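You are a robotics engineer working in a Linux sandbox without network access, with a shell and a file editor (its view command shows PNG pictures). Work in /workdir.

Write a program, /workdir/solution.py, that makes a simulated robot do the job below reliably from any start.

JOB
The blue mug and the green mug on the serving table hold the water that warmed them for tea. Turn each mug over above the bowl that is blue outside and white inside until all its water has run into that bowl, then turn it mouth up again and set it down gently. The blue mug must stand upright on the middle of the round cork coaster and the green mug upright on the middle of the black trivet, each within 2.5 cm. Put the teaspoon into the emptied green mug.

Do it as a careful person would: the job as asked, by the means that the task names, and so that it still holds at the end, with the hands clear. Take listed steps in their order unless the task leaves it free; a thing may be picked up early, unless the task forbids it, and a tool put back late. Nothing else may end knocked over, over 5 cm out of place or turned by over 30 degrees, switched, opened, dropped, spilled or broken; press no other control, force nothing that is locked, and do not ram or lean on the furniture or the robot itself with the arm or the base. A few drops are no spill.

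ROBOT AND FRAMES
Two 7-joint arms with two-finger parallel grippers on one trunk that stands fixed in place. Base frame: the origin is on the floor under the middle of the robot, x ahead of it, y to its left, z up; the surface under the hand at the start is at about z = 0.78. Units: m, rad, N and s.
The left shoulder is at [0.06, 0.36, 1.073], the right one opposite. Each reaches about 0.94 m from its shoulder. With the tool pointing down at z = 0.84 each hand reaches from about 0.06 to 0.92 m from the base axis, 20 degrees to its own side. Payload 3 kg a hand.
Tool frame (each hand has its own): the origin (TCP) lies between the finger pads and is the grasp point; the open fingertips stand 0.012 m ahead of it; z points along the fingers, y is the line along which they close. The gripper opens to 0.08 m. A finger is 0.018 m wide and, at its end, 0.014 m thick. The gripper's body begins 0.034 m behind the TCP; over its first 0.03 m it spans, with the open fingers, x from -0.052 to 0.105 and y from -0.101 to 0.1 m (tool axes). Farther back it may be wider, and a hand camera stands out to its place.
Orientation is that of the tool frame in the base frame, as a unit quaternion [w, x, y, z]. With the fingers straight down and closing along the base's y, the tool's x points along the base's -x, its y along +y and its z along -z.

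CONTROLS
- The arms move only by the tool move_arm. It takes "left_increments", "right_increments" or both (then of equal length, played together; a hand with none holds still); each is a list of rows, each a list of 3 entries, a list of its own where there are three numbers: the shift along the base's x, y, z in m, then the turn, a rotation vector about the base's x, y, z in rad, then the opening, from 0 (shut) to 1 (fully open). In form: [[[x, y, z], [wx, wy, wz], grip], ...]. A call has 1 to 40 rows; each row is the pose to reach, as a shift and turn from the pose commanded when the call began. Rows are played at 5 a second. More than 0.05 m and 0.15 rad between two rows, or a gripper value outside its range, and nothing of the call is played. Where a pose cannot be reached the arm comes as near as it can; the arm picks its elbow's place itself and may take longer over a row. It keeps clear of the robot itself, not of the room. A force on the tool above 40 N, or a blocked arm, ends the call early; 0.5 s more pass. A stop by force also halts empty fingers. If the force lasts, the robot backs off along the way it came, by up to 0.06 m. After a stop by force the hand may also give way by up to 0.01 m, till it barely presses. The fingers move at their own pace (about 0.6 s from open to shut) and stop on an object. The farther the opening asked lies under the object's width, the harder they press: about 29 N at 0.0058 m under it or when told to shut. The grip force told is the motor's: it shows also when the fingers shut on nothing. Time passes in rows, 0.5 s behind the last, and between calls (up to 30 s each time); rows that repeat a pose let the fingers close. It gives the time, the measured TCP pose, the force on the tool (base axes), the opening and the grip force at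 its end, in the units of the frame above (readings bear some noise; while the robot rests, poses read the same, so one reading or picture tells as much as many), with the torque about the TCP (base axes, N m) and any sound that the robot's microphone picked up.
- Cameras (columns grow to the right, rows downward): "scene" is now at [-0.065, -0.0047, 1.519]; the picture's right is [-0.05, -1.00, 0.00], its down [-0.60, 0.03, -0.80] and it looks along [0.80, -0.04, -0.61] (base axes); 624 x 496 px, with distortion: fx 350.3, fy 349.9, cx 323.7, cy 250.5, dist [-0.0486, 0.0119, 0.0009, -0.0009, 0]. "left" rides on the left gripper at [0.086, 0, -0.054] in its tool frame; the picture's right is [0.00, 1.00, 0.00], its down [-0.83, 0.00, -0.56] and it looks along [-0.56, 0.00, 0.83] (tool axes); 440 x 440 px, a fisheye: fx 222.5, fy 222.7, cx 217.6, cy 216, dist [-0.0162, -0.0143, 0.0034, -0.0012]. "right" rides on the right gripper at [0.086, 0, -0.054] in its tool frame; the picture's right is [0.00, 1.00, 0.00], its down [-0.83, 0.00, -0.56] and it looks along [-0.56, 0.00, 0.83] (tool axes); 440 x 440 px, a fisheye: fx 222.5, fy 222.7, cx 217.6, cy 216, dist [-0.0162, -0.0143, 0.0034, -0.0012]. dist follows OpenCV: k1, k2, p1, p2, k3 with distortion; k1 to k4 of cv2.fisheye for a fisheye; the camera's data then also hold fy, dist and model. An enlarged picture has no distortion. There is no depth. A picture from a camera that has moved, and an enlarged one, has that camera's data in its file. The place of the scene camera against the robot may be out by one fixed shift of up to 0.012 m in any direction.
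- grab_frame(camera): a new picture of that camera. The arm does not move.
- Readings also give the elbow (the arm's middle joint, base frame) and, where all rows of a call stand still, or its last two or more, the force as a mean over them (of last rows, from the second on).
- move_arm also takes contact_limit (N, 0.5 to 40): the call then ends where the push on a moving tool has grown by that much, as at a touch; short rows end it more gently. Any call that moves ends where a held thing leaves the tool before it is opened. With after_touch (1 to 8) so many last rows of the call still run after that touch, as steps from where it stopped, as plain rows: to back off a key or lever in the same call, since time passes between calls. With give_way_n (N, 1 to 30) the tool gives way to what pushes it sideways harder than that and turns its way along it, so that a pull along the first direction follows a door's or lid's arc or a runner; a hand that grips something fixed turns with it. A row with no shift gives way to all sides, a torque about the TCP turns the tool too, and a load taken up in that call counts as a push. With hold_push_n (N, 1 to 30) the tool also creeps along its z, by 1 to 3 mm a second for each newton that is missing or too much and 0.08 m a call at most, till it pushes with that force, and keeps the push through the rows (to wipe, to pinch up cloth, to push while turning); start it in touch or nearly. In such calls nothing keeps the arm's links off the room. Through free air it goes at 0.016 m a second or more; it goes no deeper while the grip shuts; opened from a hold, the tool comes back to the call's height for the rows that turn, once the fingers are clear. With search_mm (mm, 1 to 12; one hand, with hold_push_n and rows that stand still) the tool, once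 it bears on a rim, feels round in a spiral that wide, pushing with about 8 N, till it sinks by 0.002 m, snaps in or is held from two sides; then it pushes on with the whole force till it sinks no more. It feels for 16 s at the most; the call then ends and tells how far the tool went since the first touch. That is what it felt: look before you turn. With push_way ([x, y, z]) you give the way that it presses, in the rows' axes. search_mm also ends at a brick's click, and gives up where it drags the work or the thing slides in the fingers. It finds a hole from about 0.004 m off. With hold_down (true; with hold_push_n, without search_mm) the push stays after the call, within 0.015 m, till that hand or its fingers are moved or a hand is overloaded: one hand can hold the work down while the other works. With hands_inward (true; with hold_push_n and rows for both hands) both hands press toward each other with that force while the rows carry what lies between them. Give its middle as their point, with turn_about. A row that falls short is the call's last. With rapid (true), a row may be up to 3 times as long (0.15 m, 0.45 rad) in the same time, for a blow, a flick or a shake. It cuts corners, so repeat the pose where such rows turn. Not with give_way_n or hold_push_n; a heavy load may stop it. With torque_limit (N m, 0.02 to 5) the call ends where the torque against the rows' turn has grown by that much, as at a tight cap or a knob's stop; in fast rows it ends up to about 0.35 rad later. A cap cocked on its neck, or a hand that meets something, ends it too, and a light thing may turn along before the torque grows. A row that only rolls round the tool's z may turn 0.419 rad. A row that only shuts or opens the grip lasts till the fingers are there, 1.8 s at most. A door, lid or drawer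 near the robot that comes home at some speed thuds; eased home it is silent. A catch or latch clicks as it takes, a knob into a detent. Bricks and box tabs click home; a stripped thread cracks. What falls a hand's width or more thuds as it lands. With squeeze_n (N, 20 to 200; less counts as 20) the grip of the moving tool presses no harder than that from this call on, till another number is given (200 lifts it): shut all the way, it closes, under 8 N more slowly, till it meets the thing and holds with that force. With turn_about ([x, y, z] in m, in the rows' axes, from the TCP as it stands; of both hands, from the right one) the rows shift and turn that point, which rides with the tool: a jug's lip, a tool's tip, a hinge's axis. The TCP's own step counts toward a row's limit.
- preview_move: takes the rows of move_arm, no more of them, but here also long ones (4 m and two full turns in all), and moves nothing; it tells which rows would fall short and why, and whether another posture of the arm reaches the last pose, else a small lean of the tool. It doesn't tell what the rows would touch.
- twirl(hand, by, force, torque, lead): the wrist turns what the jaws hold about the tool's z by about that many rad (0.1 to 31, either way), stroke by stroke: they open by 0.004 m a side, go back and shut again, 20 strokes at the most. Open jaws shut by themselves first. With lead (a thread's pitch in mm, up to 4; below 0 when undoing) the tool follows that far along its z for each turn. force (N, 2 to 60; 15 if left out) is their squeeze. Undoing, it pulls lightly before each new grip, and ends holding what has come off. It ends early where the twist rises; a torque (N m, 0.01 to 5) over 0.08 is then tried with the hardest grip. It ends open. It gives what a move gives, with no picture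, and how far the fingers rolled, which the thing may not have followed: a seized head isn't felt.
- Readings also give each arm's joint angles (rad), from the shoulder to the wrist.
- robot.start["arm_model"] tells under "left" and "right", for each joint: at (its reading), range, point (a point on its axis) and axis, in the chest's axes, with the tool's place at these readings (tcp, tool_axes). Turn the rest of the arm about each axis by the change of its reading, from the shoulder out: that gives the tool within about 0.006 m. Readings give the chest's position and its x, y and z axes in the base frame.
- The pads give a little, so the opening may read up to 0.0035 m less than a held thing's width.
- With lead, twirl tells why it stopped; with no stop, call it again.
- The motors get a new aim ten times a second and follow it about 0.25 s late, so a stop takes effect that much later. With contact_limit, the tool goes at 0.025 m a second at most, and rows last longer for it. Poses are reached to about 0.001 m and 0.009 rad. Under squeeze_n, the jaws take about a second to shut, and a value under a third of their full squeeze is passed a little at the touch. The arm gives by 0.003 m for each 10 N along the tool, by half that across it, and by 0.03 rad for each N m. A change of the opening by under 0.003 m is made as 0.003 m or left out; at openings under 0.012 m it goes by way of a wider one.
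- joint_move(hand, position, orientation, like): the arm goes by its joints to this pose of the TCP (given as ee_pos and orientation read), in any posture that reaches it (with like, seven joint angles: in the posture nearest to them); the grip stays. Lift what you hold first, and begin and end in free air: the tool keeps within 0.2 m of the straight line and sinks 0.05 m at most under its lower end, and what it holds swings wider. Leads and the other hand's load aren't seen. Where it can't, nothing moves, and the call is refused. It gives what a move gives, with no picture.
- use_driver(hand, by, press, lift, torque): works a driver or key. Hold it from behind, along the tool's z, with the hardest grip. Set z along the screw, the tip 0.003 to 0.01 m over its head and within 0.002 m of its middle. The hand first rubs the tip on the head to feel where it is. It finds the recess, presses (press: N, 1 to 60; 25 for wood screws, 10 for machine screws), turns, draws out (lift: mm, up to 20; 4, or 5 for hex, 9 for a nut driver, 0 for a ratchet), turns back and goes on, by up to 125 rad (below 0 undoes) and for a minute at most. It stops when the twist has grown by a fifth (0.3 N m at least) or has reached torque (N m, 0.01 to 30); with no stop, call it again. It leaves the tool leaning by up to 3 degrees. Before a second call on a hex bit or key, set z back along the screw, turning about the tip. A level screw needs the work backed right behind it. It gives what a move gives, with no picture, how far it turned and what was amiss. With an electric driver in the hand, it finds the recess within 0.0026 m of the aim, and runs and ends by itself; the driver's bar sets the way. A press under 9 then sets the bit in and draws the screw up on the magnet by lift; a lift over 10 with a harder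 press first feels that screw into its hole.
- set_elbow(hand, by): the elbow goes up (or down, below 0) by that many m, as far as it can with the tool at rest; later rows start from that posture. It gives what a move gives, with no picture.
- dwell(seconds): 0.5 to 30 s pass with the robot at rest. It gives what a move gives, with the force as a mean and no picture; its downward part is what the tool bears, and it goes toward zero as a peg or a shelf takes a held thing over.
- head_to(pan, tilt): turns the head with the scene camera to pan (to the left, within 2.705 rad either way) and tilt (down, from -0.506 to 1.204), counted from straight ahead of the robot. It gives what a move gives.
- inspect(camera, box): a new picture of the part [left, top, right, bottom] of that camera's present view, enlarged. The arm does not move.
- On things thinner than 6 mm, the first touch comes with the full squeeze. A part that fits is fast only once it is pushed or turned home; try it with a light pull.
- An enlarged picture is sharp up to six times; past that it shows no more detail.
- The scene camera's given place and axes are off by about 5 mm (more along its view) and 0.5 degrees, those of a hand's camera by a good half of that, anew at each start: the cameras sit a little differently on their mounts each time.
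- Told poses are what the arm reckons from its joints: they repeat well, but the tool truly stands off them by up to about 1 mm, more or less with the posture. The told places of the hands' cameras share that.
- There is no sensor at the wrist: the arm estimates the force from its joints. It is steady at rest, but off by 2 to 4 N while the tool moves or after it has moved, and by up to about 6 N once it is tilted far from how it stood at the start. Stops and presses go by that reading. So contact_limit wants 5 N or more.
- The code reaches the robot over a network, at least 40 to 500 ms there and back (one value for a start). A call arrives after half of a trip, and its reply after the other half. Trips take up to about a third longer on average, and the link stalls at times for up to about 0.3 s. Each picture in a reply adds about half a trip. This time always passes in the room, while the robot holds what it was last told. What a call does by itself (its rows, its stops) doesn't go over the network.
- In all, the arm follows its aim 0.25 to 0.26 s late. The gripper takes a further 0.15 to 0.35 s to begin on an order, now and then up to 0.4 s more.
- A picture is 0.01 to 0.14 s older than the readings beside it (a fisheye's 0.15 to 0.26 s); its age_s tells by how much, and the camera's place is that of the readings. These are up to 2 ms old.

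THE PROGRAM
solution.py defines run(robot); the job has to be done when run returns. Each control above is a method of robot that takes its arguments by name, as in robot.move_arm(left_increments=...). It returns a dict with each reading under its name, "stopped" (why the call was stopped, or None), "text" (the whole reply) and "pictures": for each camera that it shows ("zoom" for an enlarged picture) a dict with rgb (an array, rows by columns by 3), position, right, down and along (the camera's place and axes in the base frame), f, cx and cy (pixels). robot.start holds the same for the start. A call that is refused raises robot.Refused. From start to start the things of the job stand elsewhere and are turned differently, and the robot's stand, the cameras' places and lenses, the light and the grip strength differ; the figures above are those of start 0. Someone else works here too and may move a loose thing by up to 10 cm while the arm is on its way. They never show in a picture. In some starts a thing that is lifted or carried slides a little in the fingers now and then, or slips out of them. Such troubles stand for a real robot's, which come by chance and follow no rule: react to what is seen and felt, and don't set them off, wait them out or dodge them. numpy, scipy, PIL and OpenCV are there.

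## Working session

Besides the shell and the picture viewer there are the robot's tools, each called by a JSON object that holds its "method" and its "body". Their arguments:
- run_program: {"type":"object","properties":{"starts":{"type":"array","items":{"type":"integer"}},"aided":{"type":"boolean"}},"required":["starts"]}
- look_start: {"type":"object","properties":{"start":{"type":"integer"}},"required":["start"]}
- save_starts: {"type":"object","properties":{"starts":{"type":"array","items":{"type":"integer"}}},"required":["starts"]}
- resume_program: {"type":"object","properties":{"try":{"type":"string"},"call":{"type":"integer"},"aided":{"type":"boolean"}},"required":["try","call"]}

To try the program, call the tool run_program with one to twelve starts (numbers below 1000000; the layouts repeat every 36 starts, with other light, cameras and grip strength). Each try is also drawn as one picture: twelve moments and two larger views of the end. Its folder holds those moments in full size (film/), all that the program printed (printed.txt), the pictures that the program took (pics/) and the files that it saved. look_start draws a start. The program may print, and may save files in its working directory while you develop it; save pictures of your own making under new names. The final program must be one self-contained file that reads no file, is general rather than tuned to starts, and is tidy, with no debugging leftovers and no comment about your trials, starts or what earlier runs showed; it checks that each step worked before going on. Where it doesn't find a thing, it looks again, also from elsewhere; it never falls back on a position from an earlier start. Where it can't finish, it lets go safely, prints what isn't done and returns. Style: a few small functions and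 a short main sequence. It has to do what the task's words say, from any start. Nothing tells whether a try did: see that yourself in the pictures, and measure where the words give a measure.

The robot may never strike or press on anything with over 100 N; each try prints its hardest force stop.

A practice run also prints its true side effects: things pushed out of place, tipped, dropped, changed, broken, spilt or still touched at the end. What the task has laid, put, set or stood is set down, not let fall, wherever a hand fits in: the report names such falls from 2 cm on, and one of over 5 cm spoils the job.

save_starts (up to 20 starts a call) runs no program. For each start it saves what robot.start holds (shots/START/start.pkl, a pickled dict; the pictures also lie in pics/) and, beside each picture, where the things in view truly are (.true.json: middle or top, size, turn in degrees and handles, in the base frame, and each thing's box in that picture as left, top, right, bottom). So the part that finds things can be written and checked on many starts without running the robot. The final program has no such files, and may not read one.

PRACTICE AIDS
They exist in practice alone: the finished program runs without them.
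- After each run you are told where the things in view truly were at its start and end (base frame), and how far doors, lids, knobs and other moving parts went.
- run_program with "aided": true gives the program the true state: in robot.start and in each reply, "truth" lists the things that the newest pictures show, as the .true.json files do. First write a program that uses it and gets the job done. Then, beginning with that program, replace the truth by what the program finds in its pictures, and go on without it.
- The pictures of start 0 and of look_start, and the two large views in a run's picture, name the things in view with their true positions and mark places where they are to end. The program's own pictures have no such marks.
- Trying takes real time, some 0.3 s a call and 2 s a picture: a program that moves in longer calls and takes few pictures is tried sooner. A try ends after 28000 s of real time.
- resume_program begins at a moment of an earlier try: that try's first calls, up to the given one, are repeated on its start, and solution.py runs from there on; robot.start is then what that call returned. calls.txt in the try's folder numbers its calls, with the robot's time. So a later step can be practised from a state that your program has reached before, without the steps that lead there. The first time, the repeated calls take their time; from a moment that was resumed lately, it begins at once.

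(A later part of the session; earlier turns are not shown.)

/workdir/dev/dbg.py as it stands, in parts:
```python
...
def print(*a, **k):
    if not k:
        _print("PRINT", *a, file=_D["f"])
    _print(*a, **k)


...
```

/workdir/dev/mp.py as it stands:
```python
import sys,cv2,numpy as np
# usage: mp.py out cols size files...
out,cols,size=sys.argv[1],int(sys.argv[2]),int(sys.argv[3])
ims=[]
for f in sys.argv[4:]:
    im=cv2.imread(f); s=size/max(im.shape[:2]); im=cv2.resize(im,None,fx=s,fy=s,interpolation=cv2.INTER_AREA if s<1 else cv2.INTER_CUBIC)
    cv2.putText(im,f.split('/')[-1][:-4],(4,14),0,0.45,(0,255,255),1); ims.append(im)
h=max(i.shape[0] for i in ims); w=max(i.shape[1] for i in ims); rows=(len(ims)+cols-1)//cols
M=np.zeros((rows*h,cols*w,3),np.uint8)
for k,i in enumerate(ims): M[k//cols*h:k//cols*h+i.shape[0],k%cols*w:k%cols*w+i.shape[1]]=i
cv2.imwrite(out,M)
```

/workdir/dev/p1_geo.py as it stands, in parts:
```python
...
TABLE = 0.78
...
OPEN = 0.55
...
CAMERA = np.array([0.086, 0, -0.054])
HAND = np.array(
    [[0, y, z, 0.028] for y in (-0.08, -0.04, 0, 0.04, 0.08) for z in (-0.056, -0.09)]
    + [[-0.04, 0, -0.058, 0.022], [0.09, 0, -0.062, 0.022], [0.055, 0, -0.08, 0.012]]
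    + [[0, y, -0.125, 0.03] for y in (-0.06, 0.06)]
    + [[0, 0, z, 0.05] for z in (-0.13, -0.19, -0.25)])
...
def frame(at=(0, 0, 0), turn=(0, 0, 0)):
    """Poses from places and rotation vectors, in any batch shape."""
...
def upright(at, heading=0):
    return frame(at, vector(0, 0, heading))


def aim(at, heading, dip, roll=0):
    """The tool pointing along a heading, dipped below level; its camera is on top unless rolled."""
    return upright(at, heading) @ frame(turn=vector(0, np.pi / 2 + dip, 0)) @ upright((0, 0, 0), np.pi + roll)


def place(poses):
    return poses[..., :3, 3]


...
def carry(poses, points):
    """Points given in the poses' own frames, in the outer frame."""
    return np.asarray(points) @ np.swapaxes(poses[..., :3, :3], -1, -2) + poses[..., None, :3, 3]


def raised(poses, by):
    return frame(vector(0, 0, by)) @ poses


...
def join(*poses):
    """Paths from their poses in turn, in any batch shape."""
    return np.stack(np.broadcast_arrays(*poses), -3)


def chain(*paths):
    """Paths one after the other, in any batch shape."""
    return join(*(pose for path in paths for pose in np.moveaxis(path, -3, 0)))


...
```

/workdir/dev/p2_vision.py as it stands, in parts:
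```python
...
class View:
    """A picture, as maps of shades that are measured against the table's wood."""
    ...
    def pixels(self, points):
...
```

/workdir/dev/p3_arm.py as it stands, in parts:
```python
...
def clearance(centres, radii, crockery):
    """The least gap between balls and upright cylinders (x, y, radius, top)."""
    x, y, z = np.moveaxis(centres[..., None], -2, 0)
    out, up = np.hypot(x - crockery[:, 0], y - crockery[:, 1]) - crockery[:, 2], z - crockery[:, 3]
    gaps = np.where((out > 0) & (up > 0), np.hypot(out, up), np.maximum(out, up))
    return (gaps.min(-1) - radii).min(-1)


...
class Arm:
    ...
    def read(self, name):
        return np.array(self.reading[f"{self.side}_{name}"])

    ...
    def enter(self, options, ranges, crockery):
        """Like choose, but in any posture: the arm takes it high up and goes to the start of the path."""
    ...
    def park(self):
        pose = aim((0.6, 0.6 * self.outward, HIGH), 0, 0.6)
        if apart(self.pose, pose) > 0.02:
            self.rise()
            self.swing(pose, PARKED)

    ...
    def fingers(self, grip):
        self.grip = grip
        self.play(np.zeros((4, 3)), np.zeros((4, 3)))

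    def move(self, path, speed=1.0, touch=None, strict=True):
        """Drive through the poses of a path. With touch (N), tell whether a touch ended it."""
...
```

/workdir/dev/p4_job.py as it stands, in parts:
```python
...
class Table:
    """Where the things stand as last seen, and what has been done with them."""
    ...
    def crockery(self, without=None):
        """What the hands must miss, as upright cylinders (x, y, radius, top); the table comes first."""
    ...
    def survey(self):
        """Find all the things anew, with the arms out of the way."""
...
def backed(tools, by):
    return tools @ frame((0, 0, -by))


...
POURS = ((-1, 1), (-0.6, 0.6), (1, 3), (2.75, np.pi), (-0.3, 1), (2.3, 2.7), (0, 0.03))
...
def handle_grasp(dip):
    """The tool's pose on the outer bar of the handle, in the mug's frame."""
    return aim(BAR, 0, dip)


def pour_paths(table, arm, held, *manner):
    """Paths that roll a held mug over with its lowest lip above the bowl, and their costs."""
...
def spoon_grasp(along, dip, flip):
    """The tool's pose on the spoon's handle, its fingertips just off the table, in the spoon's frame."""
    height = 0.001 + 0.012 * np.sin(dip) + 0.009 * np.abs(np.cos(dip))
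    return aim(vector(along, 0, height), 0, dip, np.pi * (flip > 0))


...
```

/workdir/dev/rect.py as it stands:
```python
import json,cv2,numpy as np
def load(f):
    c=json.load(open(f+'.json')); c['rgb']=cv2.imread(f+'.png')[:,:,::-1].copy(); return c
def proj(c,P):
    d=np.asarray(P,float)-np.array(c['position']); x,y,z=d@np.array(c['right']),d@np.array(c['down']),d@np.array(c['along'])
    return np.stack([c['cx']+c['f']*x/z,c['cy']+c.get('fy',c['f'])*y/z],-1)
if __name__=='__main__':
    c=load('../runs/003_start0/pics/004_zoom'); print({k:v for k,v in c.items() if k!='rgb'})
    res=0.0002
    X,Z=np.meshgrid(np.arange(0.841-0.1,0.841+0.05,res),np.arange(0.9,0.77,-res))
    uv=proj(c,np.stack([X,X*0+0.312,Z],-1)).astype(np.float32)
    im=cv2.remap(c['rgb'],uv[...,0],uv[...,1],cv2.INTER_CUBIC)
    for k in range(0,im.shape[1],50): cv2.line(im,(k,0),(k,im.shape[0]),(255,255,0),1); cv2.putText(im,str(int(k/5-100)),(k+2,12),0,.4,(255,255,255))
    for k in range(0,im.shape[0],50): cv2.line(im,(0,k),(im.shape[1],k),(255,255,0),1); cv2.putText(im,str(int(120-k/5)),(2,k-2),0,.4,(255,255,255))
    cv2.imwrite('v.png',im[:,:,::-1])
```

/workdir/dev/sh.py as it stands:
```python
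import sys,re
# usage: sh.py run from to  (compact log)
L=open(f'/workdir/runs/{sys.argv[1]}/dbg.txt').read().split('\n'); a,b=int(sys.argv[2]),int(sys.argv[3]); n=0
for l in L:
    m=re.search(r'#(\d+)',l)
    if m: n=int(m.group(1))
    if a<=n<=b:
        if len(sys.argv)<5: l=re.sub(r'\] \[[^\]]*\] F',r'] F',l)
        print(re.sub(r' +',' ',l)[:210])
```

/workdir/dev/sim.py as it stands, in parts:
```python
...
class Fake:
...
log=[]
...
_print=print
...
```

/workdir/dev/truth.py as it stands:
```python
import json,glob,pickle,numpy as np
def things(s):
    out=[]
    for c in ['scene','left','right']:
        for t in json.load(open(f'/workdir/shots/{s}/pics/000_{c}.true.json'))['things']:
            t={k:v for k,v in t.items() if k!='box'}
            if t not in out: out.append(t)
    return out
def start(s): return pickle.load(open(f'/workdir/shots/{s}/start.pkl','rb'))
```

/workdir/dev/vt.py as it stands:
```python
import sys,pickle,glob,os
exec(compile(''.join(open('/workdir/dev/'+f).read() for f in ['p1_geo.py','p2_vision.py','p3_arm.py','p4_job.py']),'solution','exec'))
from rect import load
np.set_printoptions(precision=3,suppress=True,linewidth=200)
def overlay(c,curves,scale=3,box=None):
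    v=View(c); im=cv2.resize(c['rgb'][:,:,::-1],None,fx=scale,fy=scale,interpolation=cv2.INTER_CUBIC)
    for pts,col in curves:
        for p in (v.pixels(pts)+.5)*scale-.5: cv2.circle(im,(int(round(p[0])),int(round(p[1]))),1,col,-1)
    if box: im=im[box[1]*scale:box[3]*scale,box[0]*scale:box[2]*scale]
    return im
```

```bash
cd /workdir && python3 dev/sh.py 018_start24 75 112 | grep -v "find .*\(mug\|bowl\|coaster\|trivet\)" | cut -c1-130; for s in 3 24 40; do ls runs/018_start$s/pics/*right.png | sed 's/.*\///;s/_right.png//' | tr '\n' ' '; echo; done
```

```text
 #75 213s joint r 0 [ 0.7 -0.064 1.08 ] F [-0.2 -1.3 0.7] op 0.0439 0.1 
 #76 216s move_ r 9 [ 0.798 -0.064 0.91 ] F [-0.9 1. 1.8] op 0.0439 0.0 
 #77 find teaspoon 0.93 [ 0.874 -0.038 0.78 ] h -152 err [-1. 0. -7.] yaw -154.0 tilt 0 z [0.78, 0.794]
 look teaspoon off 14.4 heading -152.0
 #78 219s move_ r 8 [ 0.848 -0.052 0.831] F [-0.9 -0.4 0.5] op 0.0439 0.1 
 #79 find teaspoon 0.85 [ 0.874 -0.04 0.78 ] h -152 err [-1. -2. -7.] yaw -154.0 tilt 0 z [0.78, 0.794]
 look teaspoon off 2.0 heading -152.0
 #80 223s move_ r 11 [ 0.865 -0.045 0.796] F [ 0.4 -0.4 1.3] op 0.0439 0.0 
 #81 226s move_ r 4 [ 0.865 -0.045 0.796] F [ 0.5 -0.3 1.5] op 0.0046 32.2 
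 #82 230s move_ r 15 [ 0.864 -0.045 0.945] F [ 1. -1. 0.8] op 0.0046 32.0 
 #83 238s move_ r 38 [ 0.67 -0.087 0.816] F [0.5 0.7 0.7] op 0.0046 31.9 
 #84 held teaspoon [ 2.077 0. 19.085] dip 61.8 tilt 0 h 65 err [-0.5 1.5 0. ] yaw 64.0 tilt 7 z [0.798, 0.816]
 #85 240s move_ r 4 [ 0.669 -0.087 0.806] F [ 0.9 -1.1 1. ] op 0.0046 32.4 
 #86 243s move_ r 17 [ 0.669 -0.087 0.796] F [2.8 0.4 0.2] op 0.0046 31.7 STOP stopped in row 9 (right hand): the force on the too
 #87 245s move_ r 4 [ 0.669 -0.087 0.796] F [2.8 0.2 0. ] op 0.0435 0.0 
 #88 247s move_ r 7 [ 0.681 -0.061 0.848] F [2.1 0.6 0.9] op 0.0435 0.1 
 #89 250s move_ r 10 [ 0.68 -0.062 1.081] F [0.2 0.5 0.9] op 0.0435 0.0 
 #90 256s joint r 0 [ 0.6 -0.6 1.08] F [ 0.4 -0.5 0.5] op 0.0435 0.2 
 #95 find teaspoon 0.37 [1.066 0.304 0.78 ] h -92 err [401. 402. -7.] yaw 64.0 tilt 13 z [0.777, 0.798]
 #95 find teaspoon 0.86 [ 0.658 -0.088 0.78 ] h 60 err [-7. 10. -7.] yaw 64.0 tilt 13 z [0.777, 0.798]
 #95 find teaspoon 0.34 [ 0.848 -0.196 0.78 ] h 88 err [183. -98. -7.] yaw 64.0 tilt 13 z [0.777, 0.798]
SURVEY unseen set() ['blue mug 3', 'green mug 1']
 plan room 0.29 cost -0.01 [ 0.018 -0.047 1.351 0.988 1.697 -0.247]
 #96 275s joint r 0 [ 0.62 -0.152 1.08 ] F [-1.6 1.4 2.1] op 0.0435 0.1 
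 #97 277s move_ r 8 [ 0.62 -0.153 0.922] F [-1.9 0.4 2.4] op 0.0435 0.1 
 #98 find teaspoon 0.89 [ 0.664 -0.098 0.78 ] h 64 err [-1. 0. -7.] yaw 64.0 tilt 13 z [0.777, 0.798]
 look teaspoon off 11.7 heading 64.0
 #99 281s move_ r 8 [ 0.64 -0.149 0.833] F [ 0.4 -0.6 1.8] op 0.0435 0.1 
 #100 find teaspoon 0.81 [ 0.666 -0.096 0.78 ] h 64 err [ 1. 2. -7.] yaw 64.0 tilt 13 z [0.777, 0.798]
 look teaspoon off 2.8 heading 64.0
 #101 285s move_ r 12 [ 0.645 -0.137 0.795] F [0.9 1.6 2.3] op 0.0435 0.0 
 #102 288s move_ r 4 [ 0.647 -0.138 0.801] F [-0.1 -0.1 11.7] op 0.0009 31.7 
PRINT Trying to put the teaspoon into the green mug: the fingers missed the teaspoon.
 #103 290s move_ r 4 [ 0.647 -0.138 0.801] F [0.1 0. 0.6] op 0.0441 0.0 
 #104 293s move_ r 7 [ 0.64 -0.15 0.853] F [-1. 0.4 0.8] op 0.0441 0.0 
 #105 295s move_ r 10 [ 0.639 -0.149 1.08 ] F [ 0.4 0.3 -0.3] op 0.0441 0.0 
 #106 299s joint r 0 [ 0.6 -0.601 1.08 ] F [-0.4 -1.8 0.4] op 0.0441 0.1 
 #111 find teaspoon 0.36 [1.066 0.304 0.78 ] h -92 err [400. 405. -7.] yaw 58.0 tilt 18 z [0.776, 0.799]
 #111 find teaspoon 0.75 [ 0.656 -0.092 0.78 ] h 52 err [-10. 9. -7.] yaw 58.0 tilt 18 z [0.776, 0.799]
 #111 find teaspoon 0.34 [ 0.85 -0.198 0.78 ] h 88 err [184. -97. -7.] yaw 58.0 tilt 18 z [0.776, 0.799]
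SURVEY unseen set() ['blue mug 4', 'green mug 1']
 plan room 0.31 cost -0.01 [ 0.062 -0.048 1.313 0.48 1.531 -0.251]
 #112 320s joint r 0 [ 0.606 -0.155 1.08 ] F [ 0.6 -2. 0.9] op 0.0441 0.0 
000 063 065 070 074 078 085 089 092 108 110 124 126 142 144 150 152 154 
000 059 061 066 070 077 079 082 098 100 107 123 125 141 143 150 152 154 
000 060 062 067 074 078 085 087 089 106 108 114 116 119 
```

```bash
cd /workdir && R=runs/018_start; python3 dev/mp.py dev/v.png 4 440 ${R}3/pics/{089,092,110,150,152,154}_right.png ${R}1/pics/{221,223,226}_right.png ${R}40/pics/{114,116,119}_right.png
```

```text
(no output)
```

View /workdir/dev/v.png

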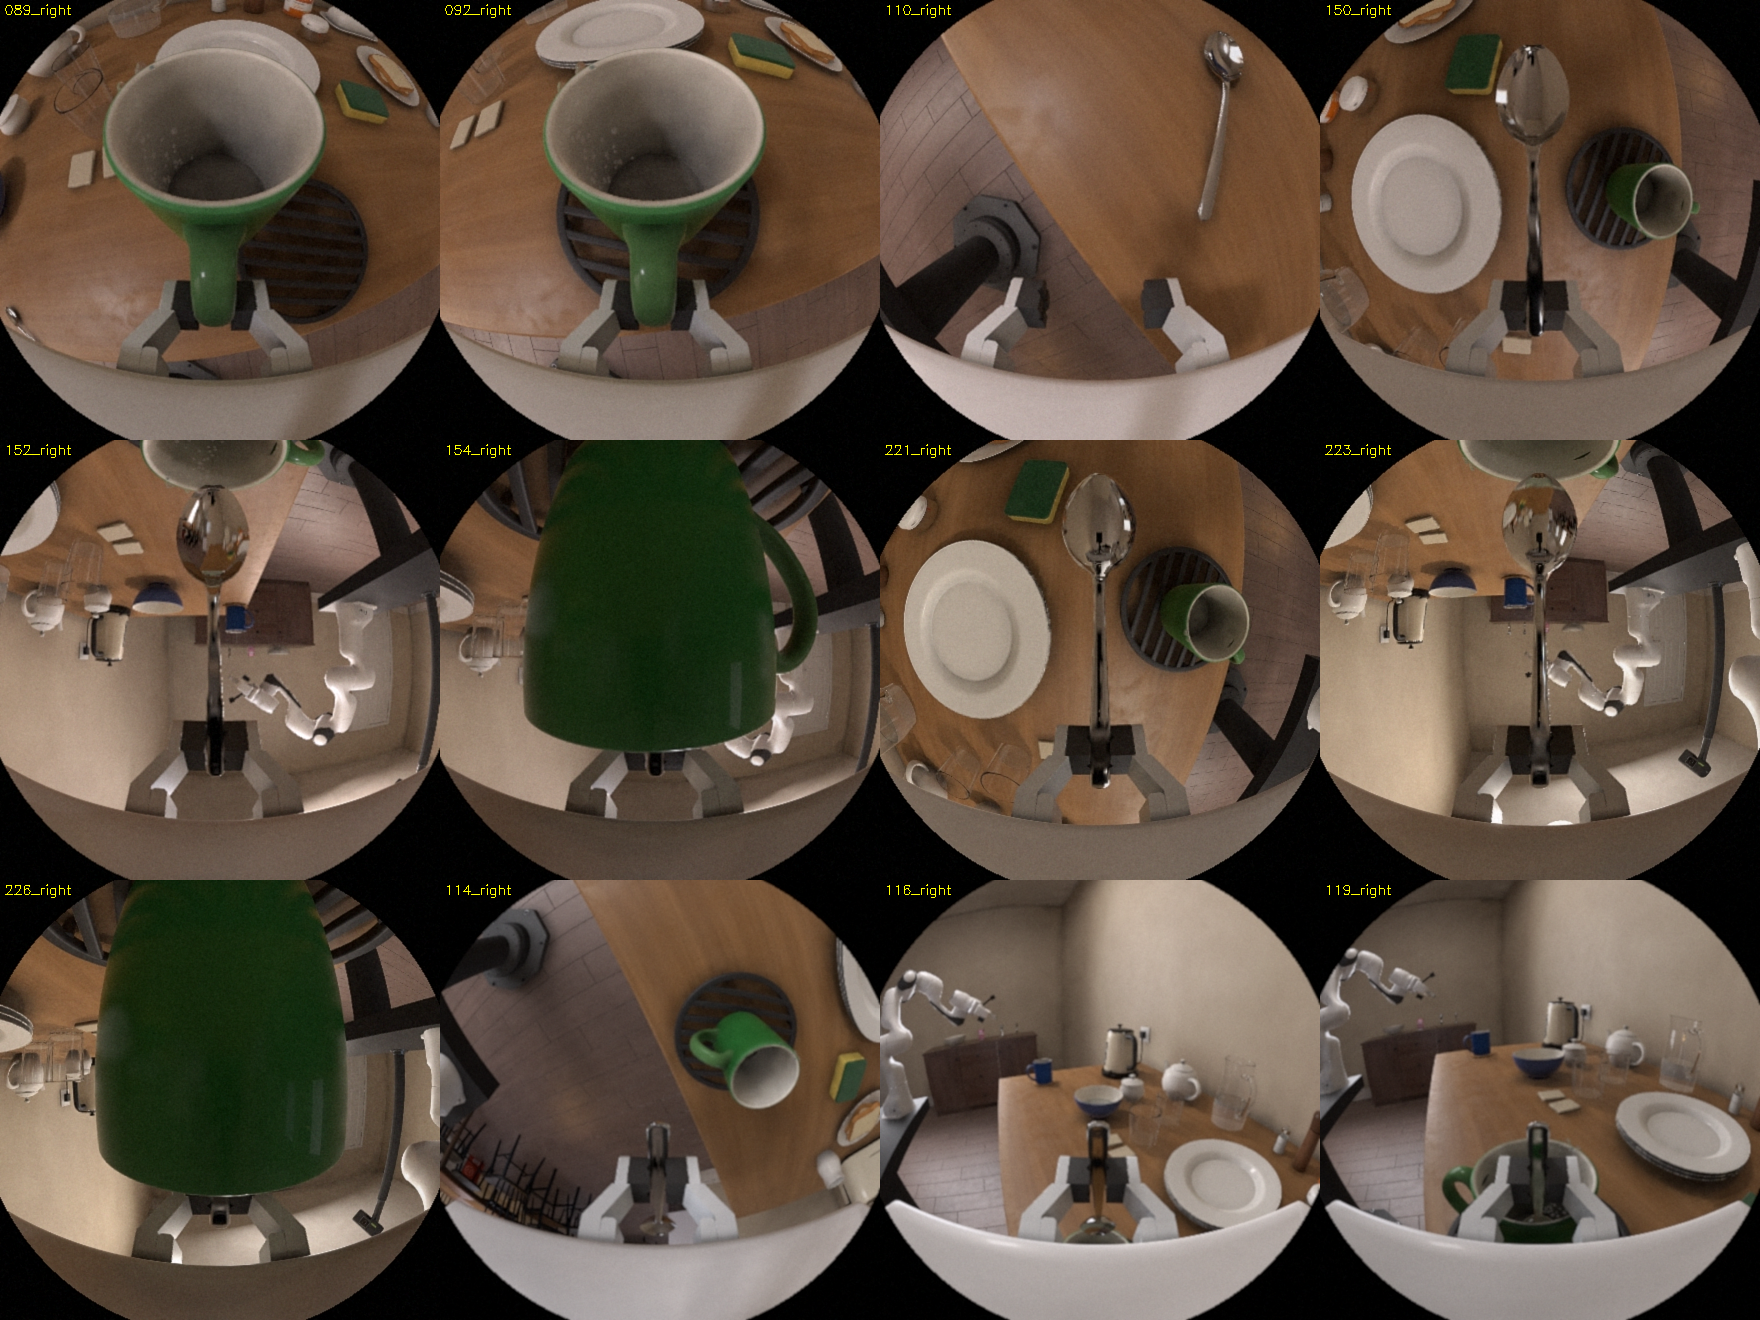

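```bash
cd /workdir && python3 - <<'E'
import glob,cv2,numpy as np,sys,os
os.chdir('dev'); exec(open('vt.py').read())
L=pickle.load(open('layouts.pkl','rb')); t=[]
for s in (1,3,24,40):
    fs=sorted(glob.glob(f'../runs/018_start{s}/pics/*zoom.png'))
    for f in (fs[8],fs[-1]):
        c=load(f[:-4]); u,v=View(c).pixels(np.array([*L[s%36]['trivet'],.89])).astype(int); im=cv2.copyMakeBorder(c['rgb'][:,:,::-1],80,80,80,80,0)
        t.append(cv2.resize(im[v:v+160,u:u+160],None,fx=2,fy=2,interpolation=cv2.INTER_CUBIC))
print(c['rgb'].shape)
top=np.hstack(t[0::2]); bot=np.hstack(t[1::2]); e=cv2.resize(cv2.imread('../runs/018_start3/pics/108_right.png'),(640,640))
cv2.imwrite('v.png',np.hstack([np.vstack([top,bot]),e]))
for s in (1,40):
  for f in sorted(glob.glob(f'../runs/018_start{s}/pics/*right.png'))[:14]:
    c=load(f[:-4]); logs=np.log(c['rgb'].astype(np.float32)+6); col=np.dstack([logs[..., 2] - logs[..., 0], logs[..., 1] - logs[..., 0], logs.mean(2)])
    try: w=(col-View(c).maps['colour']).mean((0,1))
    except Trouble: w=None
    print(s,f[-13:-10],w,col[400:420,190:250].mean((0,1)))
E
```

```text
(497, 624, 3)
1 000 [-0.8   -0.349  4.458] [-0.153 -0.085  4.835]
1 056 [-0.794 -0.35   4.486] [-0.155 -0.076  5.266]
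1 058 [-0.771 -0.343  4.537] [-0.159 -0.077  5.264]
1 063 [-0.776 -0.337  4.545] [-0.159 -0.073  5.228]
1 069 [-0.799 -0.355  4.38 ] [-0.231 -0.101  4.941]
1 076 [-0.801 -0.354  4.463] [-0.197 -0.089  5.097]
1 078 [-0.764 -0.342  4.513] [-0.2   -0.092  4.93 ]
1 081 [-0.78  -0.347  4.555] [-0.186 -0.087  5.008]
1 097 [-0.795 -0.355  4.31 ] [-0.402 -0.19   4.611]
1 099 [-0.717 -0.332  4.305] [-0.432 -0.206  4.433]
1 105 [-0.6   -0.288  4.578] [-0.275 -0.152  4.574]
1 108 None [-0.137 -0.07   5.17 ]
1 129 [-0.791 -0.354  4.323] [-0.397 -0.187  4.636]
1 131 [-0.709 -0.331  4.345] [-0.433 -0.206  4.461]
40 000 [-0.691 -0.313  4.557] [-0.018 -0.034  5.044]
40 060 [-0.699 -0.317  4.427] [-0.099 -0.059  5.068]
40 062 [-0.694 -0.317  4.434] [-0.103 -0.059  5.057]
40 067 [-0.699 -0.318  4.441] [-0.102 -0.057  5.047]
40 074 [-0.698 -0.329  4.415] [-0.124 -0.076  4.999]
40 078 [-0.704 -0.332  4.419] [-0.152 -0.087  4.912]
40 085 [-0.716 -0.338  4.297] [-0.146 -0.085  4.805]
40 087 [-0.655 -0.317  4.457] [-0.135 -0.084  4.966]
40 089 [-0.687 -0.327  4.406] [-0.138 -0.087  4.868]
40 106 [-0.705 -0.321  4.362] [-0.005 -0.028  5.055]
40 108 [-0.654 -0.304  4.436] [-0.008 -0.029  5.115]
40 114 [-0.695 -0.317  4.434] [-0.043 -0.04   5.196]
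40 116 [-0.597 -0.294  4.625] [-0.069 -0.049  5.132]
40 119 [-0.608 -0.295  4.515] [-0.068 -0.049  5.019]
```

View /workdir/dev/v.png

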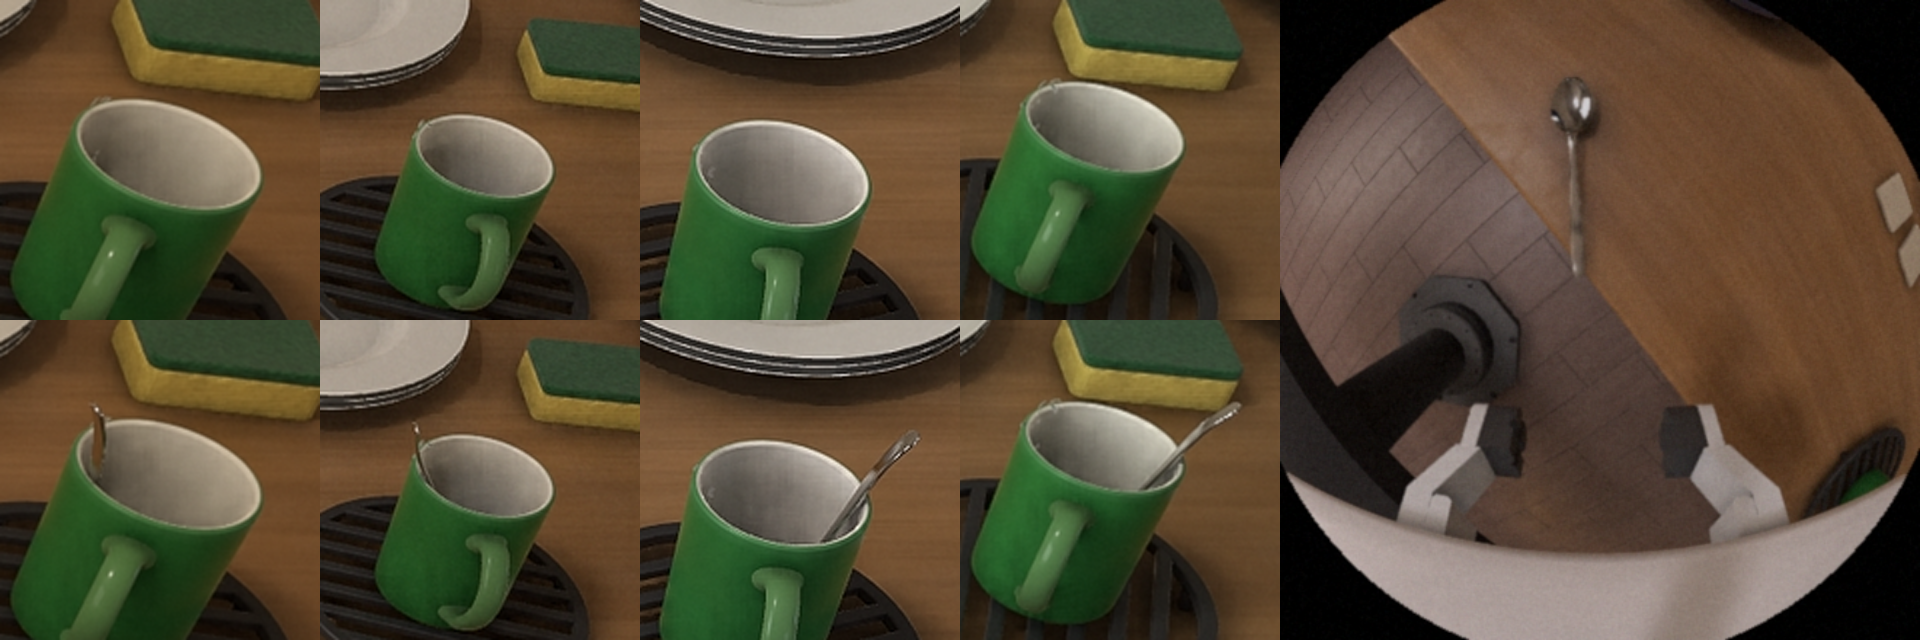

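```bash
cd /workdir/dev && cat > e6.py <<'E'


def run(robot):
    np.set_printoptions(precision=1, suppress=True, linewidth=220)
    T = Table(robot)
    for a in T.arms: a.park()
    arm = T.arms[1]
    def truth():
        r = robot.grab_frame(camera=arm.side)
        return [t for t in r["truth"] if t["name"] == "teaspoon"][0]
    pose = lambda t: upright((*t["centre"][:2], TABLE), np.radians(t["yaw"]))
    t = [t for t in robot.start["truth"] if t["name"] == "teaspoon"][0]
    home = sp = pose(t)
    def options(x, f):
        g0, g1 = home @ spoon_grasp(-.045, .9, f), home @ spoon_grasp(-.045, 1.5, f)
        return join(backed(g1, .12), g1, g0, raised(g0, .05)), 0 * x
    _, f = arm.enter(options, ((0, 1), (-1, 1)), np.array([[0, 0, 9, TABLE - .02]]))
    for along, dip, dz in [(-.046, 1.4, 0)] + [(a, d, z) for z in (0, -.001, -.002) for a in (-.046, -.038) for d in (1.4, 1.2, 1.0)]:
        G = raised(spoon_grasp(along, dip, f), dz)
        g = sp @ G
        arm.move([backed(g, 0.03), backed(g, 0.005)], 0.7, strict=False); arm.move([g], 0.15, strict=False)
        f0 = arm.read("wrist_force")[2]
        arm.fingers(0)
        out = f"{along} {dip} {dz} tilt {t['tilt']} F {f0} {arm.read('wrist_force')[2]} z {(place(arm.pose)[2] - place(g)[2]) * 1e3:.1f} op {arm.read('opening')}"
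        ok = arm.read("opening") > .003
        if ok:
            arm.move([raised(home @ G, 0.03)], 0.5, strict=False)
            t = truth(); out += f" held tilt {t['tilt']} {t['foot_top_z']}"
            arm.move([raised(home @ G, 0.001)], 0.3, strict=False)
        arm.fingers(OPEN); arm.move([backed(arm.pose, 0.04)], 0.7, strict=False); t = truth(); sp = pose(t)
        print(out)
        if t["tilt"] > 60: break
E
cat p1_geo.py p2_vision.py p3_arm.py p4_job.py e6.py > ../solution.py
```

```text
(no output)
```

{"method": "run_program", "body": {"starts": [1], "aided": true}}

```text
start 1: the program crashed; ended at 8 s after 2 calls; force stops 0; side effects: none; picture: runs/019_start1/film.png
truly, at the start (base frame, m): mug middle [0.739, 0.273, 0.827], turned 180.0 degrees; slop bowl middle [0.856, 0.029, 0.814], turned 68.0 degrees; coaster top [0.664, 0.141, 0.786], turned -94.0 degrees; mug middle [0.599, -0.187, 0.827], turned 180.0 degrees; trivet top [0.659, -0.545, 0.798], turned -101.0 degrees; teaspoon middle [0.656, -0.102, 0.787], turned -170.0 degrees; coaster middle [0.664, 0.141, 0.783], turned -94.0 degrees
truly, at the end (base frame, m): mug middle [0.739, 0.273, 0.827], turned 180.0 degrees; slop bowl middle [0.856, 0.029, 0.814], turned 68.0 degrees; coaster top [0.664, 0.141, 0.786], turned -94.0 degrees; mug middle [0.599, -0.187, 0.827], turned 180.0 degrees; trivet top [0.659, -0.545, 0.798], turned -101.0 degrees; teaspoon middle [0.656, -0.102, 0.787], turned -170.0 degrees; trivet middle [0.659, -0.545, 0.789], turned -101.0 degrees; sponge middle [0.875, -0.7, 0.796]
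Traceback (most recent call last):
  File "solution.py", line 1008, in run
    _, f = arm.enter(options, ((0, 1), (-1, 1)), np.array([[0, 0, 9, TABLE - .02]]))
           ~~~~~~~~~^^^^^^^^^^^^^^^^^^^^^^^^^^^^^^^^^^^^^^^^^^^^^^^^^^^^^^^^^^^^^^^^
  File "solution.py", line 528, in enter
    values = search(rate, (*POSTURES, SWIVEL, *ranges))
  File "solution.py", line 473, in search
    raise OutOfReach("the arm has no room for that")
<run_path>.OutOfReach: the arm has no room for that
```

```bash
cd /workdir/dev && wc -l p?_*.py; grep -n "^def \|^class " p2_vision.py p4_job.py | awk -F: '{printf "%s:%s ", $2, $3}' | sed 's/([^)]*)//g'
```

```text
  170 p1_geo.py
  187 p2_vision.py
  218 p3_arm.py
  416 p4_job.py
  287 p4_old.py
 1278 total
3:def ramp 7:class View 61:def find_mount_error 73:def level_grid 79:def spot_round 99:def fit_edge 125:def find_round 134:def find_handle 147:def find_held_mug 160:def find_spoon 6:class Table 102:def backed 106:def sighting 113:def look_past_load 124:def pick_up 140:def let_go 146:def lay_down 160:def free_hands 178:def handle_grasp 183:def pour_paths 207:def mat_spot 213:def stand_paths 221:def take_mug 238:def pour 271:def set_down 286:def serve 294:def is_served 306:def spoon_grasp 312:def insert_paths 322:def take_spoon 338:def lay_spoon_ready 355:def put_spoon 389:def open_steps 398:def attempt 406:def run 
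```

{"method": "run_program", "body": {"starts": [40], "aided": true}}

```text
start 40: the program ran to its end; ended at 264 s after 169 calls; force stops 8, the hardest at 58 N; side effects: none; picture: runs/020_start40/film.png
truly, at the start (base frame, m): mug middle [0.908, 0.154, 0.827], turned 180.0 degrees; slop bowl middle [0.916, -0.07, 0.814], turned 90.0 degrees; coaster top [0.807, 0.284, 0.786], turned -138.0 degrees; mug middle [0.715, -0.183, 0.827], turned 180.0 degrees; trivet top [0.71, -0.55, 0.798], turned -26.0 degrees; teaspoon middle [0.749, -0.093, 0.787], turned -4.0 degrees
truly, at the end (base frame, m): mug middle [0.908, 0.154, 0.827], turned 180.0 degrees; slop bowl middle [0.916, -0.07, 0.814], turned 90.0 degrees; coaster top [0.807, 0.284, 0.786], turned -138.0 degrees; mug middle [0.735, -0.198, 0.827], turned -170.0 degrees; trivet top [0.71, -0.55, 0.798], turned -26.0 degrees; teaspoon middle [0.749, -0.093, 0.787], turned -4.0 degrees; tea bag middle [0.883, -0.222, 0.784]; left serving table drawer middle [0.814, 0.096, 0.662], slid to 0.0 (shut 0.0, open 0.34); tea bag middle [0.884, -0.284, 0.784]; tumbler middle [0.96, -0.255, 0.826], turned -90.0 degrees; sugar bowl lid middle [1.07, -0.015, 0.856], turned -90.0 degrees; sugar bowl middle [1.07, -0.015, 0.812], turned -90.0 degrees; coaster middle [0.807, 0.284, 0.783], turned -138.0 degrees; tumbler middle [1.08, -0.21, 0.826], turned -90.0 degrees; middle serving table drawer middle [0.814, -0.45, 0.662], slid to 0.0 (shut 0.0, open 0.34)
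truly, parts that move: left serving table drawer slides from 0 (shut) to 340 (open) mm: 0 at the start, 0 to 0 on the way, 0 at the end; middle serving table drawer slides from 0 (shut) to 340 (open) mm: 0 at the start, 0 to 0 on the way, 0 at the end
-0.046 1.4 0 tilt 0 F 0.0 0.0 z 40.0 op 0.0
-0.046 1.4 0 tilt 0 F -0.4 1.9 z 37.2 op 0.0
-0.046 1.2 0 tilt 0 F -0.7 -0.8 z 0.7 op 0.0081 held tilt 6 [0.808, 0.827]
-0.046 1.0 0 tilt 5 F -1.9 -2.6 z -0.2 op 0.0077 held tilt 6 [0.809, 0.826]
-0.038 1.4 0 tilt 5 F -0.9 -1.1 z 0.0 op 0.0073 held tilt 5 [0.809, 0.826]
-0.038 1.2 0 tilt 5 F -1.1 -0.8 z -0.1 op 0.0071 held tilt 5 [0.808, 0.826]
-0.038 1.0 0 tilt 5 F -2.0 -2.4 z -0.4 op 0.0071 held tilt 4 [0.809, 0.825]
-0.046 1.4 -0.001 tilt 5 F 1.0 1.3 z 1.0 op 0.021 held tilt 18 [0.776, 0.799]
-0.046 1.2 -0.001 tilt 0 F 0.9 1.0 z 1.1 op 0.0081 held tilt 5 [0.807, 0.824]
-0.046 1.0 -0.001 tilt 5 F -0.7 1.6 z 0.7 op 0.0076 held tilt 6 [0.807, 0.825]
-0.038 1.4 -0.001 tilt 5 F -1.1 1.0 z 0.8 op 0.0073 held tilt 5 [0.807, 0.824]
-0.038 1.2 -0.001 tilt 5 F 2.5 3.6 z 1.0 op 0.0073 held tilt 2 [0.806, 0.823]
-0.038 1.0 -0.001 tilt 0 F -2.3 0.3 z 0.6 op 0.0071 held tilt 0 [0.809, 0.824]
-0.046 1.4 -0.002 tilt 0 F 3.1 3.0 z 1.8 op 0.0081 held tilt 1 [0.806, 0.821]
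-0.046 1.2 -0.002 tilt 0 F -0.1 1.3 z 2.0 op 0.0081 held tilt 1 [0.806, 0.821]
-0.046 1.0 -0.002 tilt 0 F 0.8 2.4 z 1.8 op 0.0077 held tilt 4 [0.806, 0.822]
-0.038 1.4 -0.002 tilt 5 F 1.3 3.7 z 1.7 op 0.0074 held tilt 5 [0.806, 0.822]
-0.038 1.2 -0.002 tilt 5 F 2.1 2.7 z 2.0 op 0.0073 held tilt 5 [0.805, 0.822]
-0.038 1.0 -0.002 tilt 5 F 1.6 1.2 z 1.8 op 0.0071 held tilt 2 [0.806, 0.821]
```

```bash
cd /workdir/dev && cat > e6.py <<'E'


def run(robot):
    np.set_printoptions(precision=1, suppress=True, linewidth=220)
    T = Table(robot)
    T.survey()
    arm = T.arms[1]
    def truth():
        r = robot.grab_frame(camera=arm.side)
        return [t for t in r["truth"] if t["name"] == "teaspoon"][0]
    pose = lambda t: upright((*t["centre"][:2], TABLE), np.radians(t["yaw"]))
    t = [t for t in robot.start["truth"] if t["name"] == "teaspoon"][0]
    home = sp = pose(t)
    def options(x, f):
        g0, g1 = home @ spoon_grasp(-.045, .9, f), home @ spoon_grasp(-.045, 1.4, f)
        return join(backed(g1, .12), g1, g0, raised(g0, .05)), 0 * x
    _, f = arm.enter(options, ((0, 1), (-1, 1)), T.crockery())
    def grab(G):
        g = sp @ G
        arm.move([backed(g, 0.03), backed(g, 0.005)], 0.7, strict=False); arm.move([g], 0.15, strict=False)
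        arm.fingers(0)
        return g
    for along, dip in [(a, d) for a in (-.046, -.038, -.03) for d in (1.4, 1.25, 1.0)]:
        if t["tilt"] < 10:
            G = spoon_grasp(0, 1.25, f); grab(G)
            arm.move([raised(home @ G, .01), raised(home, .009) @ frame(turn=(.3, 0, 0)) @ raised(G, -.004)], .5, strict=False)
            arm.fingers(OPEN); arm.move([backed(arm.pose, 0.04)], 0.7, strict=False); t = truth(); sp = pose(t)
        G = spoon_grasp(along, dip, f); g = grab(G)
        out = f"{along} {dip} tilt {t['tilt']} F {arm.read('wrist_force')[2]} z {(place(arm.pose)[2] - place(g)[2]) * 1e3:.1f} op {arm.read('opening')}"
        if arm.read("opening") > .003:
            arm.move([raised(home @ G, 0.03)], 0.5, strict=False)
            t = truth(); out += f" held tilt {t['tilt']} {t['foot_top_z']}"
            arm.move([raised(home @ G, 0.001)], 0.3, strict=False)
        arm.fingers(OPEN); arm.move([backed(arm.pose, 0.04)], 0.7, strict=False); t = truth(); sp = pose(t)
        print(out)
        if t["tilt"] > 60: break
E
cat p1_geo.py p2_vision.py p3_arm.py p4_job.py e6.py > ../solution.py; python3 - <<'E'
import pickle,numpy as np
L=pickle.load(open('/workdir/dev/layouts.pkl','rb'))
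for s in range(36):
    l=L[s]; p=np.array(l['spoon'][0]); print(s,p.round(2),int(l['spoon'][1]),round(min(np.linalg.norm(p-np.array(l[k])) for k in ('blue mug','green mug','bowl')),2),end=' | ')
E
```

```text
0 [0.6  0.06] -52 0.22 | 1 [ 0.66 -0.1 ] -170 0.09 | 2 [ 0.65 -0.15] -100 0.13 | 3 [0.59 0.  ] 54 0.26 | 4 [ 0.75 -0.09] -4 0.09 | 5 [0.71 0.04] 0 0.16 | 6 [0.66 0.02] -126 0.19 | 7 [0.64 0.03] 87 0.16 | 8 [0.59 0.05] 95 0.17 | 9 [ 0.64 -0.06] 85 0.16 | 10 [0.6  0.14] 38 0.24 | 11 [0.76 0.04] 4 0.17 | 12 [0.73 0.04] 86 0.15 | 13 [0.7  0.01] 100 0.17 | 14 [ 0.71 -0.08] 62 0.13 | 15 [0.69 0.06] -95 0.22 | 16 [0.7  0.13] 87 0.18 | 17 [0.63 0.02] 81 0.22 | 18 [0.65 0.02] -145 0.17 | 19 [0.64 0.04] -52 0.25 | 20 [ 0.67 -0.01] -176 0.11 | 21 [0.78 0.13] 98 0.15 | 22 [0.66 0.06] 102 0.24 | 23 [ 0.73 -0.12] 173 0.1 | 24 [ 0.88 -0.04] -154 0.14 | 25 [0.67 0.12] -62 0.2 | 26 [0.68 0.04] 96 0.11 | 27 [ 0.67 -0.01] -90 0.23 | 28 [ 0.65 -0.02] 94 0.13 | 29 [0.64 0.09] 126 0.24 | 30 [ 0.67 -0.06] -90 0.2 | 31 [ 0.64 -0.01] 49 0.17 | 32 [0.65 0.17] -139 0.16 | 33 [0.69 0.13] -76 0.16 | 34 [0.67 0.12] 100 0.22 | 35 [ 0.68 -0.04] -98 0.17 | 
```

{"method": "run_program", "body": {"starts": [17], "aided": true}}

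```text
start 17: the program ran to its end; ended at 176 s after 95 calls; force stops 0; side effects: none; picture: runs/021_start17/film.png
truly, at the start (base frame, m): mug middle [0.931, 0.268, 0.827], turned 180.0 degrees; slop bowl middle [0.848, -0.005, 0.814], turned -34.0 degrees; coaster top [0.67, 0.171, 0.786], turned -174.0 degrees; mug middle [0.787, -0.194, 0.827], turned 180.0 degrees; trivet top [0.689, -0.476, 0.798], turned 51.0 degrees; teaspoon middle [0.63, 0.023, 0.787], turned 81.0 degrees; coaster middle [0.67, 0.171, 0.783], turned -174.0 degrees
truly, at the end (base frame, m): mug middle [0.931, 0.268, 0.827], turned 180.0 degrees; slop bowl middle [0.848, -0.005, 0.814], turned -34.0 degrees; coaster top [0.67, 0.171, 0.786], turned -174.0 degrees; mug middle [0.787, -0.194, 0.827], turned 180.0 degrees; trivet top [0.689, -0.476, 0.798], turned 51.0 degrees; teaspoon middle [0.636, 0.023, 0.787], turned 79.0 degrees; coaster middle [0.67, 0.171, 0.783], turned -174.0 degrees; left serving table drawer middle [0.814, 0.096, 0.662], slid to 0.0 (shut 0.0, open 0.34); tea bag middle [0.883, -0.222, 0.784]; tea bag middle [0.884, -0.284, 0.784]; tumbler middle [0.96, -0.255, 0.826], turned -90.0 degrees; sugar bowl lid middle [1.07, -0.015, 0.856], turned -90.0 degrees; sugar bowl middle [1.07, -0.015, 0.812], turned -90.0 degrees
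truly, parts that move: left serving table drawer slides from 0 (shut) to 340 (open) mm: 0 at the start, 0 to 0 on the way, 0 at the end
-0.046 1.4 tilt 18 F 9.5 z 3.4 op 0.0026
-0.046 1.25 tilt 18 F 0.9 z 1.0 op 0.0
-0.046 1.0 tilt 13 F 7.1 z 3.5 op 0.0019
-0.038 1.4 tilt 18 F 2.1 z -0.1 op 0.007 held tilt 91 [0.793, 0.835]
-0.038 1.25 tilt 13 F 1.5 z 0.5 op 0.007 held tilt 12 [0.806, 0.827]
-0.038 1.0 tilt 13 F 2.7 z 0.0 op 0.007 held tilt 11 [0.806, 0.827]
-0.03 1.4 tilt 13 F 1.4 z 0.2 op 0.0067 held tilt 13 [0.806, 0.828]
-0.03 1.25 tilt 13 F 1.5 z -0.0 op 0.0067 held tilt 11 [0.807, 0.827]
-0.03 1.0 tilt 13 F 1.4 z 0.7 op 0.0063 held tilt 17 [0.804, 0.828]
```

```bash
cd /workdir/dev; python3 - <<'E'
import pickle,numpy as np
L=pickle.load(open('/workdir/dev/layouts.pkl','rb'))
for s in (18,7,11,2,26,4): print(s,{k:(np.round(v,3).tolist() if k!='spoon' else (np.round(v[0],3).tolist(),v[1])) for k,v in L[s].items()})
E
python3 - <<'E'
import sys; sys.path.insert(0,'/workdir/dev')
from truth import things
for t in things(18): print(t['name'],t.get('centre') or t.get('top'),t.get('size'),t.get('yaw'))
E
```

```text
18 {'blue mug': [0.87, 0.224], 'green mug': [0.749, -0.126], 'bowl': [0.821, 0.081], 'coaster': [0.662, 0.352], 'trivet': [0.633, -0.331], 'spoon': ([0.651, 0.018], -145.0)}
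7 {'blue mug': [0.832, 0.342], 'green mug': [0.724, -0.112], 'bowl': [0.87, -0.065], 'coaster': [0.614, 0.24], 'trivet': [0.653, -0.329], 'spoon': ([0.645, 0.032], 87.0)}
11 {'blue mug': [0.939, 0.131], 'green mug': [0.699, -0.176], 'bowl': [0.75, 0.205], 'coaster': [0.728, 0.408], 'trivet': [0.63, -0.414], 'spoon': ([0.758, 0.036], 4.0)}
2 {'blue mug': [0.806, 0.176], 'green mug': [0.683, -0.276], 'bowl': [0.901, -0.116], 'coaster': [0.66, 0.198], 'trivet': [0.673, -0.526], 'spoon': ([0.649, -0.152], -100.0)}
26 {'blue mug': [0.895, 0.305], 'green mug': [0.795, 0.053], 'bowl': [0.955, 0.091], 'coaster': [0.701, 0.282], 'trivet': [0.781, -0.274], 'spoon': ([0.682, 0.039], 96.0)}
4 {'blue mug': [0.926, 0.154], 'green mug': [0.733, -0.183], 'bowl': [0.916, -0.07], 'coaster': [0.8, 0.286], 'trivet': [0.701, -0.545], 'spoon': ([0.749, -0.093], -4.0)}
mug [0.852, 0.224, 0.827] [0.116, 0.078, 0.095] 180.0
slop bowl [0.821, 0.081, 0.814] [0.15, 0.148, 0.068] 92.0
coaster [0.662, 0.352, 0.786] [0.08, 0.08] -59.0
mug [0.731, -0.126, 0.827] [0.116, 0.078, 0.095] 180.0
trivet [0.633, -0.331, 0.798] [0.122, 0.122] 105.0
teaspoon [0.651, 0.018, 0.787] [0.14, 0.029, 0.014] -145.0
trivet [0.633, -0.331, 0.789] [0.18, 0.18, 0.018] 105.0
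coaster [0.662, 0.352, 0.783] [0.1, 0.1, 0.006] -59.0
tea bag [0.833, -0.222, 0.784] None None
tea bag [0.834, -0.284, 0.784] None None
```

```bash
cd /workdir/dev && cat > s3.py <<'E'
import sys; sys.argv=['x']; __name__='x'
exec(open('sim.py').read())
R=Fake(start(18)); R.layout=dict(L[18]); T=Table(R); T.survey(); arm=T.arms[0]; mug=T.poses['blue mug']; cr=T.crockery('blue mug')
for dip in np.arange(.4,1.6,.1):
    tool=mug@handle_grasp(dip); _print(f'{dip:.1f}',[round(float(clearance(carry(p,HAND[:,:3]),HAND[:,3],cr))*1e3) for p in (tool,backed(tool,.04))],end=' ')
_print()
for lo,hi in ((.45,.7),(.7,.9),(.9,1.1),(1.1,1.3),(1.3,1.55)):
    def options(arm,dip,*manner):
        tool, held = mug @ handle_grasp(dip), inv(handle_grasp(dip))
        onward, cost = pour_paths(T, arm, held, *manner)
        survey = mug @ aim((-0.11, 0, 0.29), 0, 0.6) @ frame(-CAMERA)
        return chain(join(survey, backed(tool, 0.05), tool, raised(tool, 0.11), onward[..., 0, :, :]), onward), cost
    log.clear()
    try: v=arm.enter(partial(options,arm),((lo,hi),*POURS),cr); _print(lo,hi,log,v)
    except OutOfReach: _print(lo,hi,'x')
    arm.park()
E
python3 s3.py
```

```text
0.4 [-6, 28] 0.5 [-5, 29] 0.6 [-3, 31] 0.7 [-1, 34] 0.8 [1, 36] 0.9 [4, 40] 1.0 [7, 43] 1.1 [9, 46] 1.2 [11, 49] 1.3 [13, 52] 1.4 [14, 54] 1.5 [15, 55] 1.6 [15, 55] 
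0.45 0.7 ['L', '0.08', 'a39'] [ 0.68  0.84 -0.1   1.33  2.86  0.97  2.7   0.  ]
0.7 0.9 ['L', '0.12', 'a47'] [0.82 0.72 0.13 1.3  2.75 0.73 2.6  0.  ]
0.9 1.1 ['L', '0.15', 'a55'] [ 0.95  0.9  -0.05  1.17  2.8   0.7   2.61  0.  ]
1.1 1.3 ['L', '0.22', 'a70'] [ 1.23  1.   -0.32  1.2   2.88  0.34  2.7   0.01]
1.3 1.55 ['L', '0.23', 'a75'] [ 1.3   0.96 -0.21  1.16  2.79  0.85  2.56  0.01]
```

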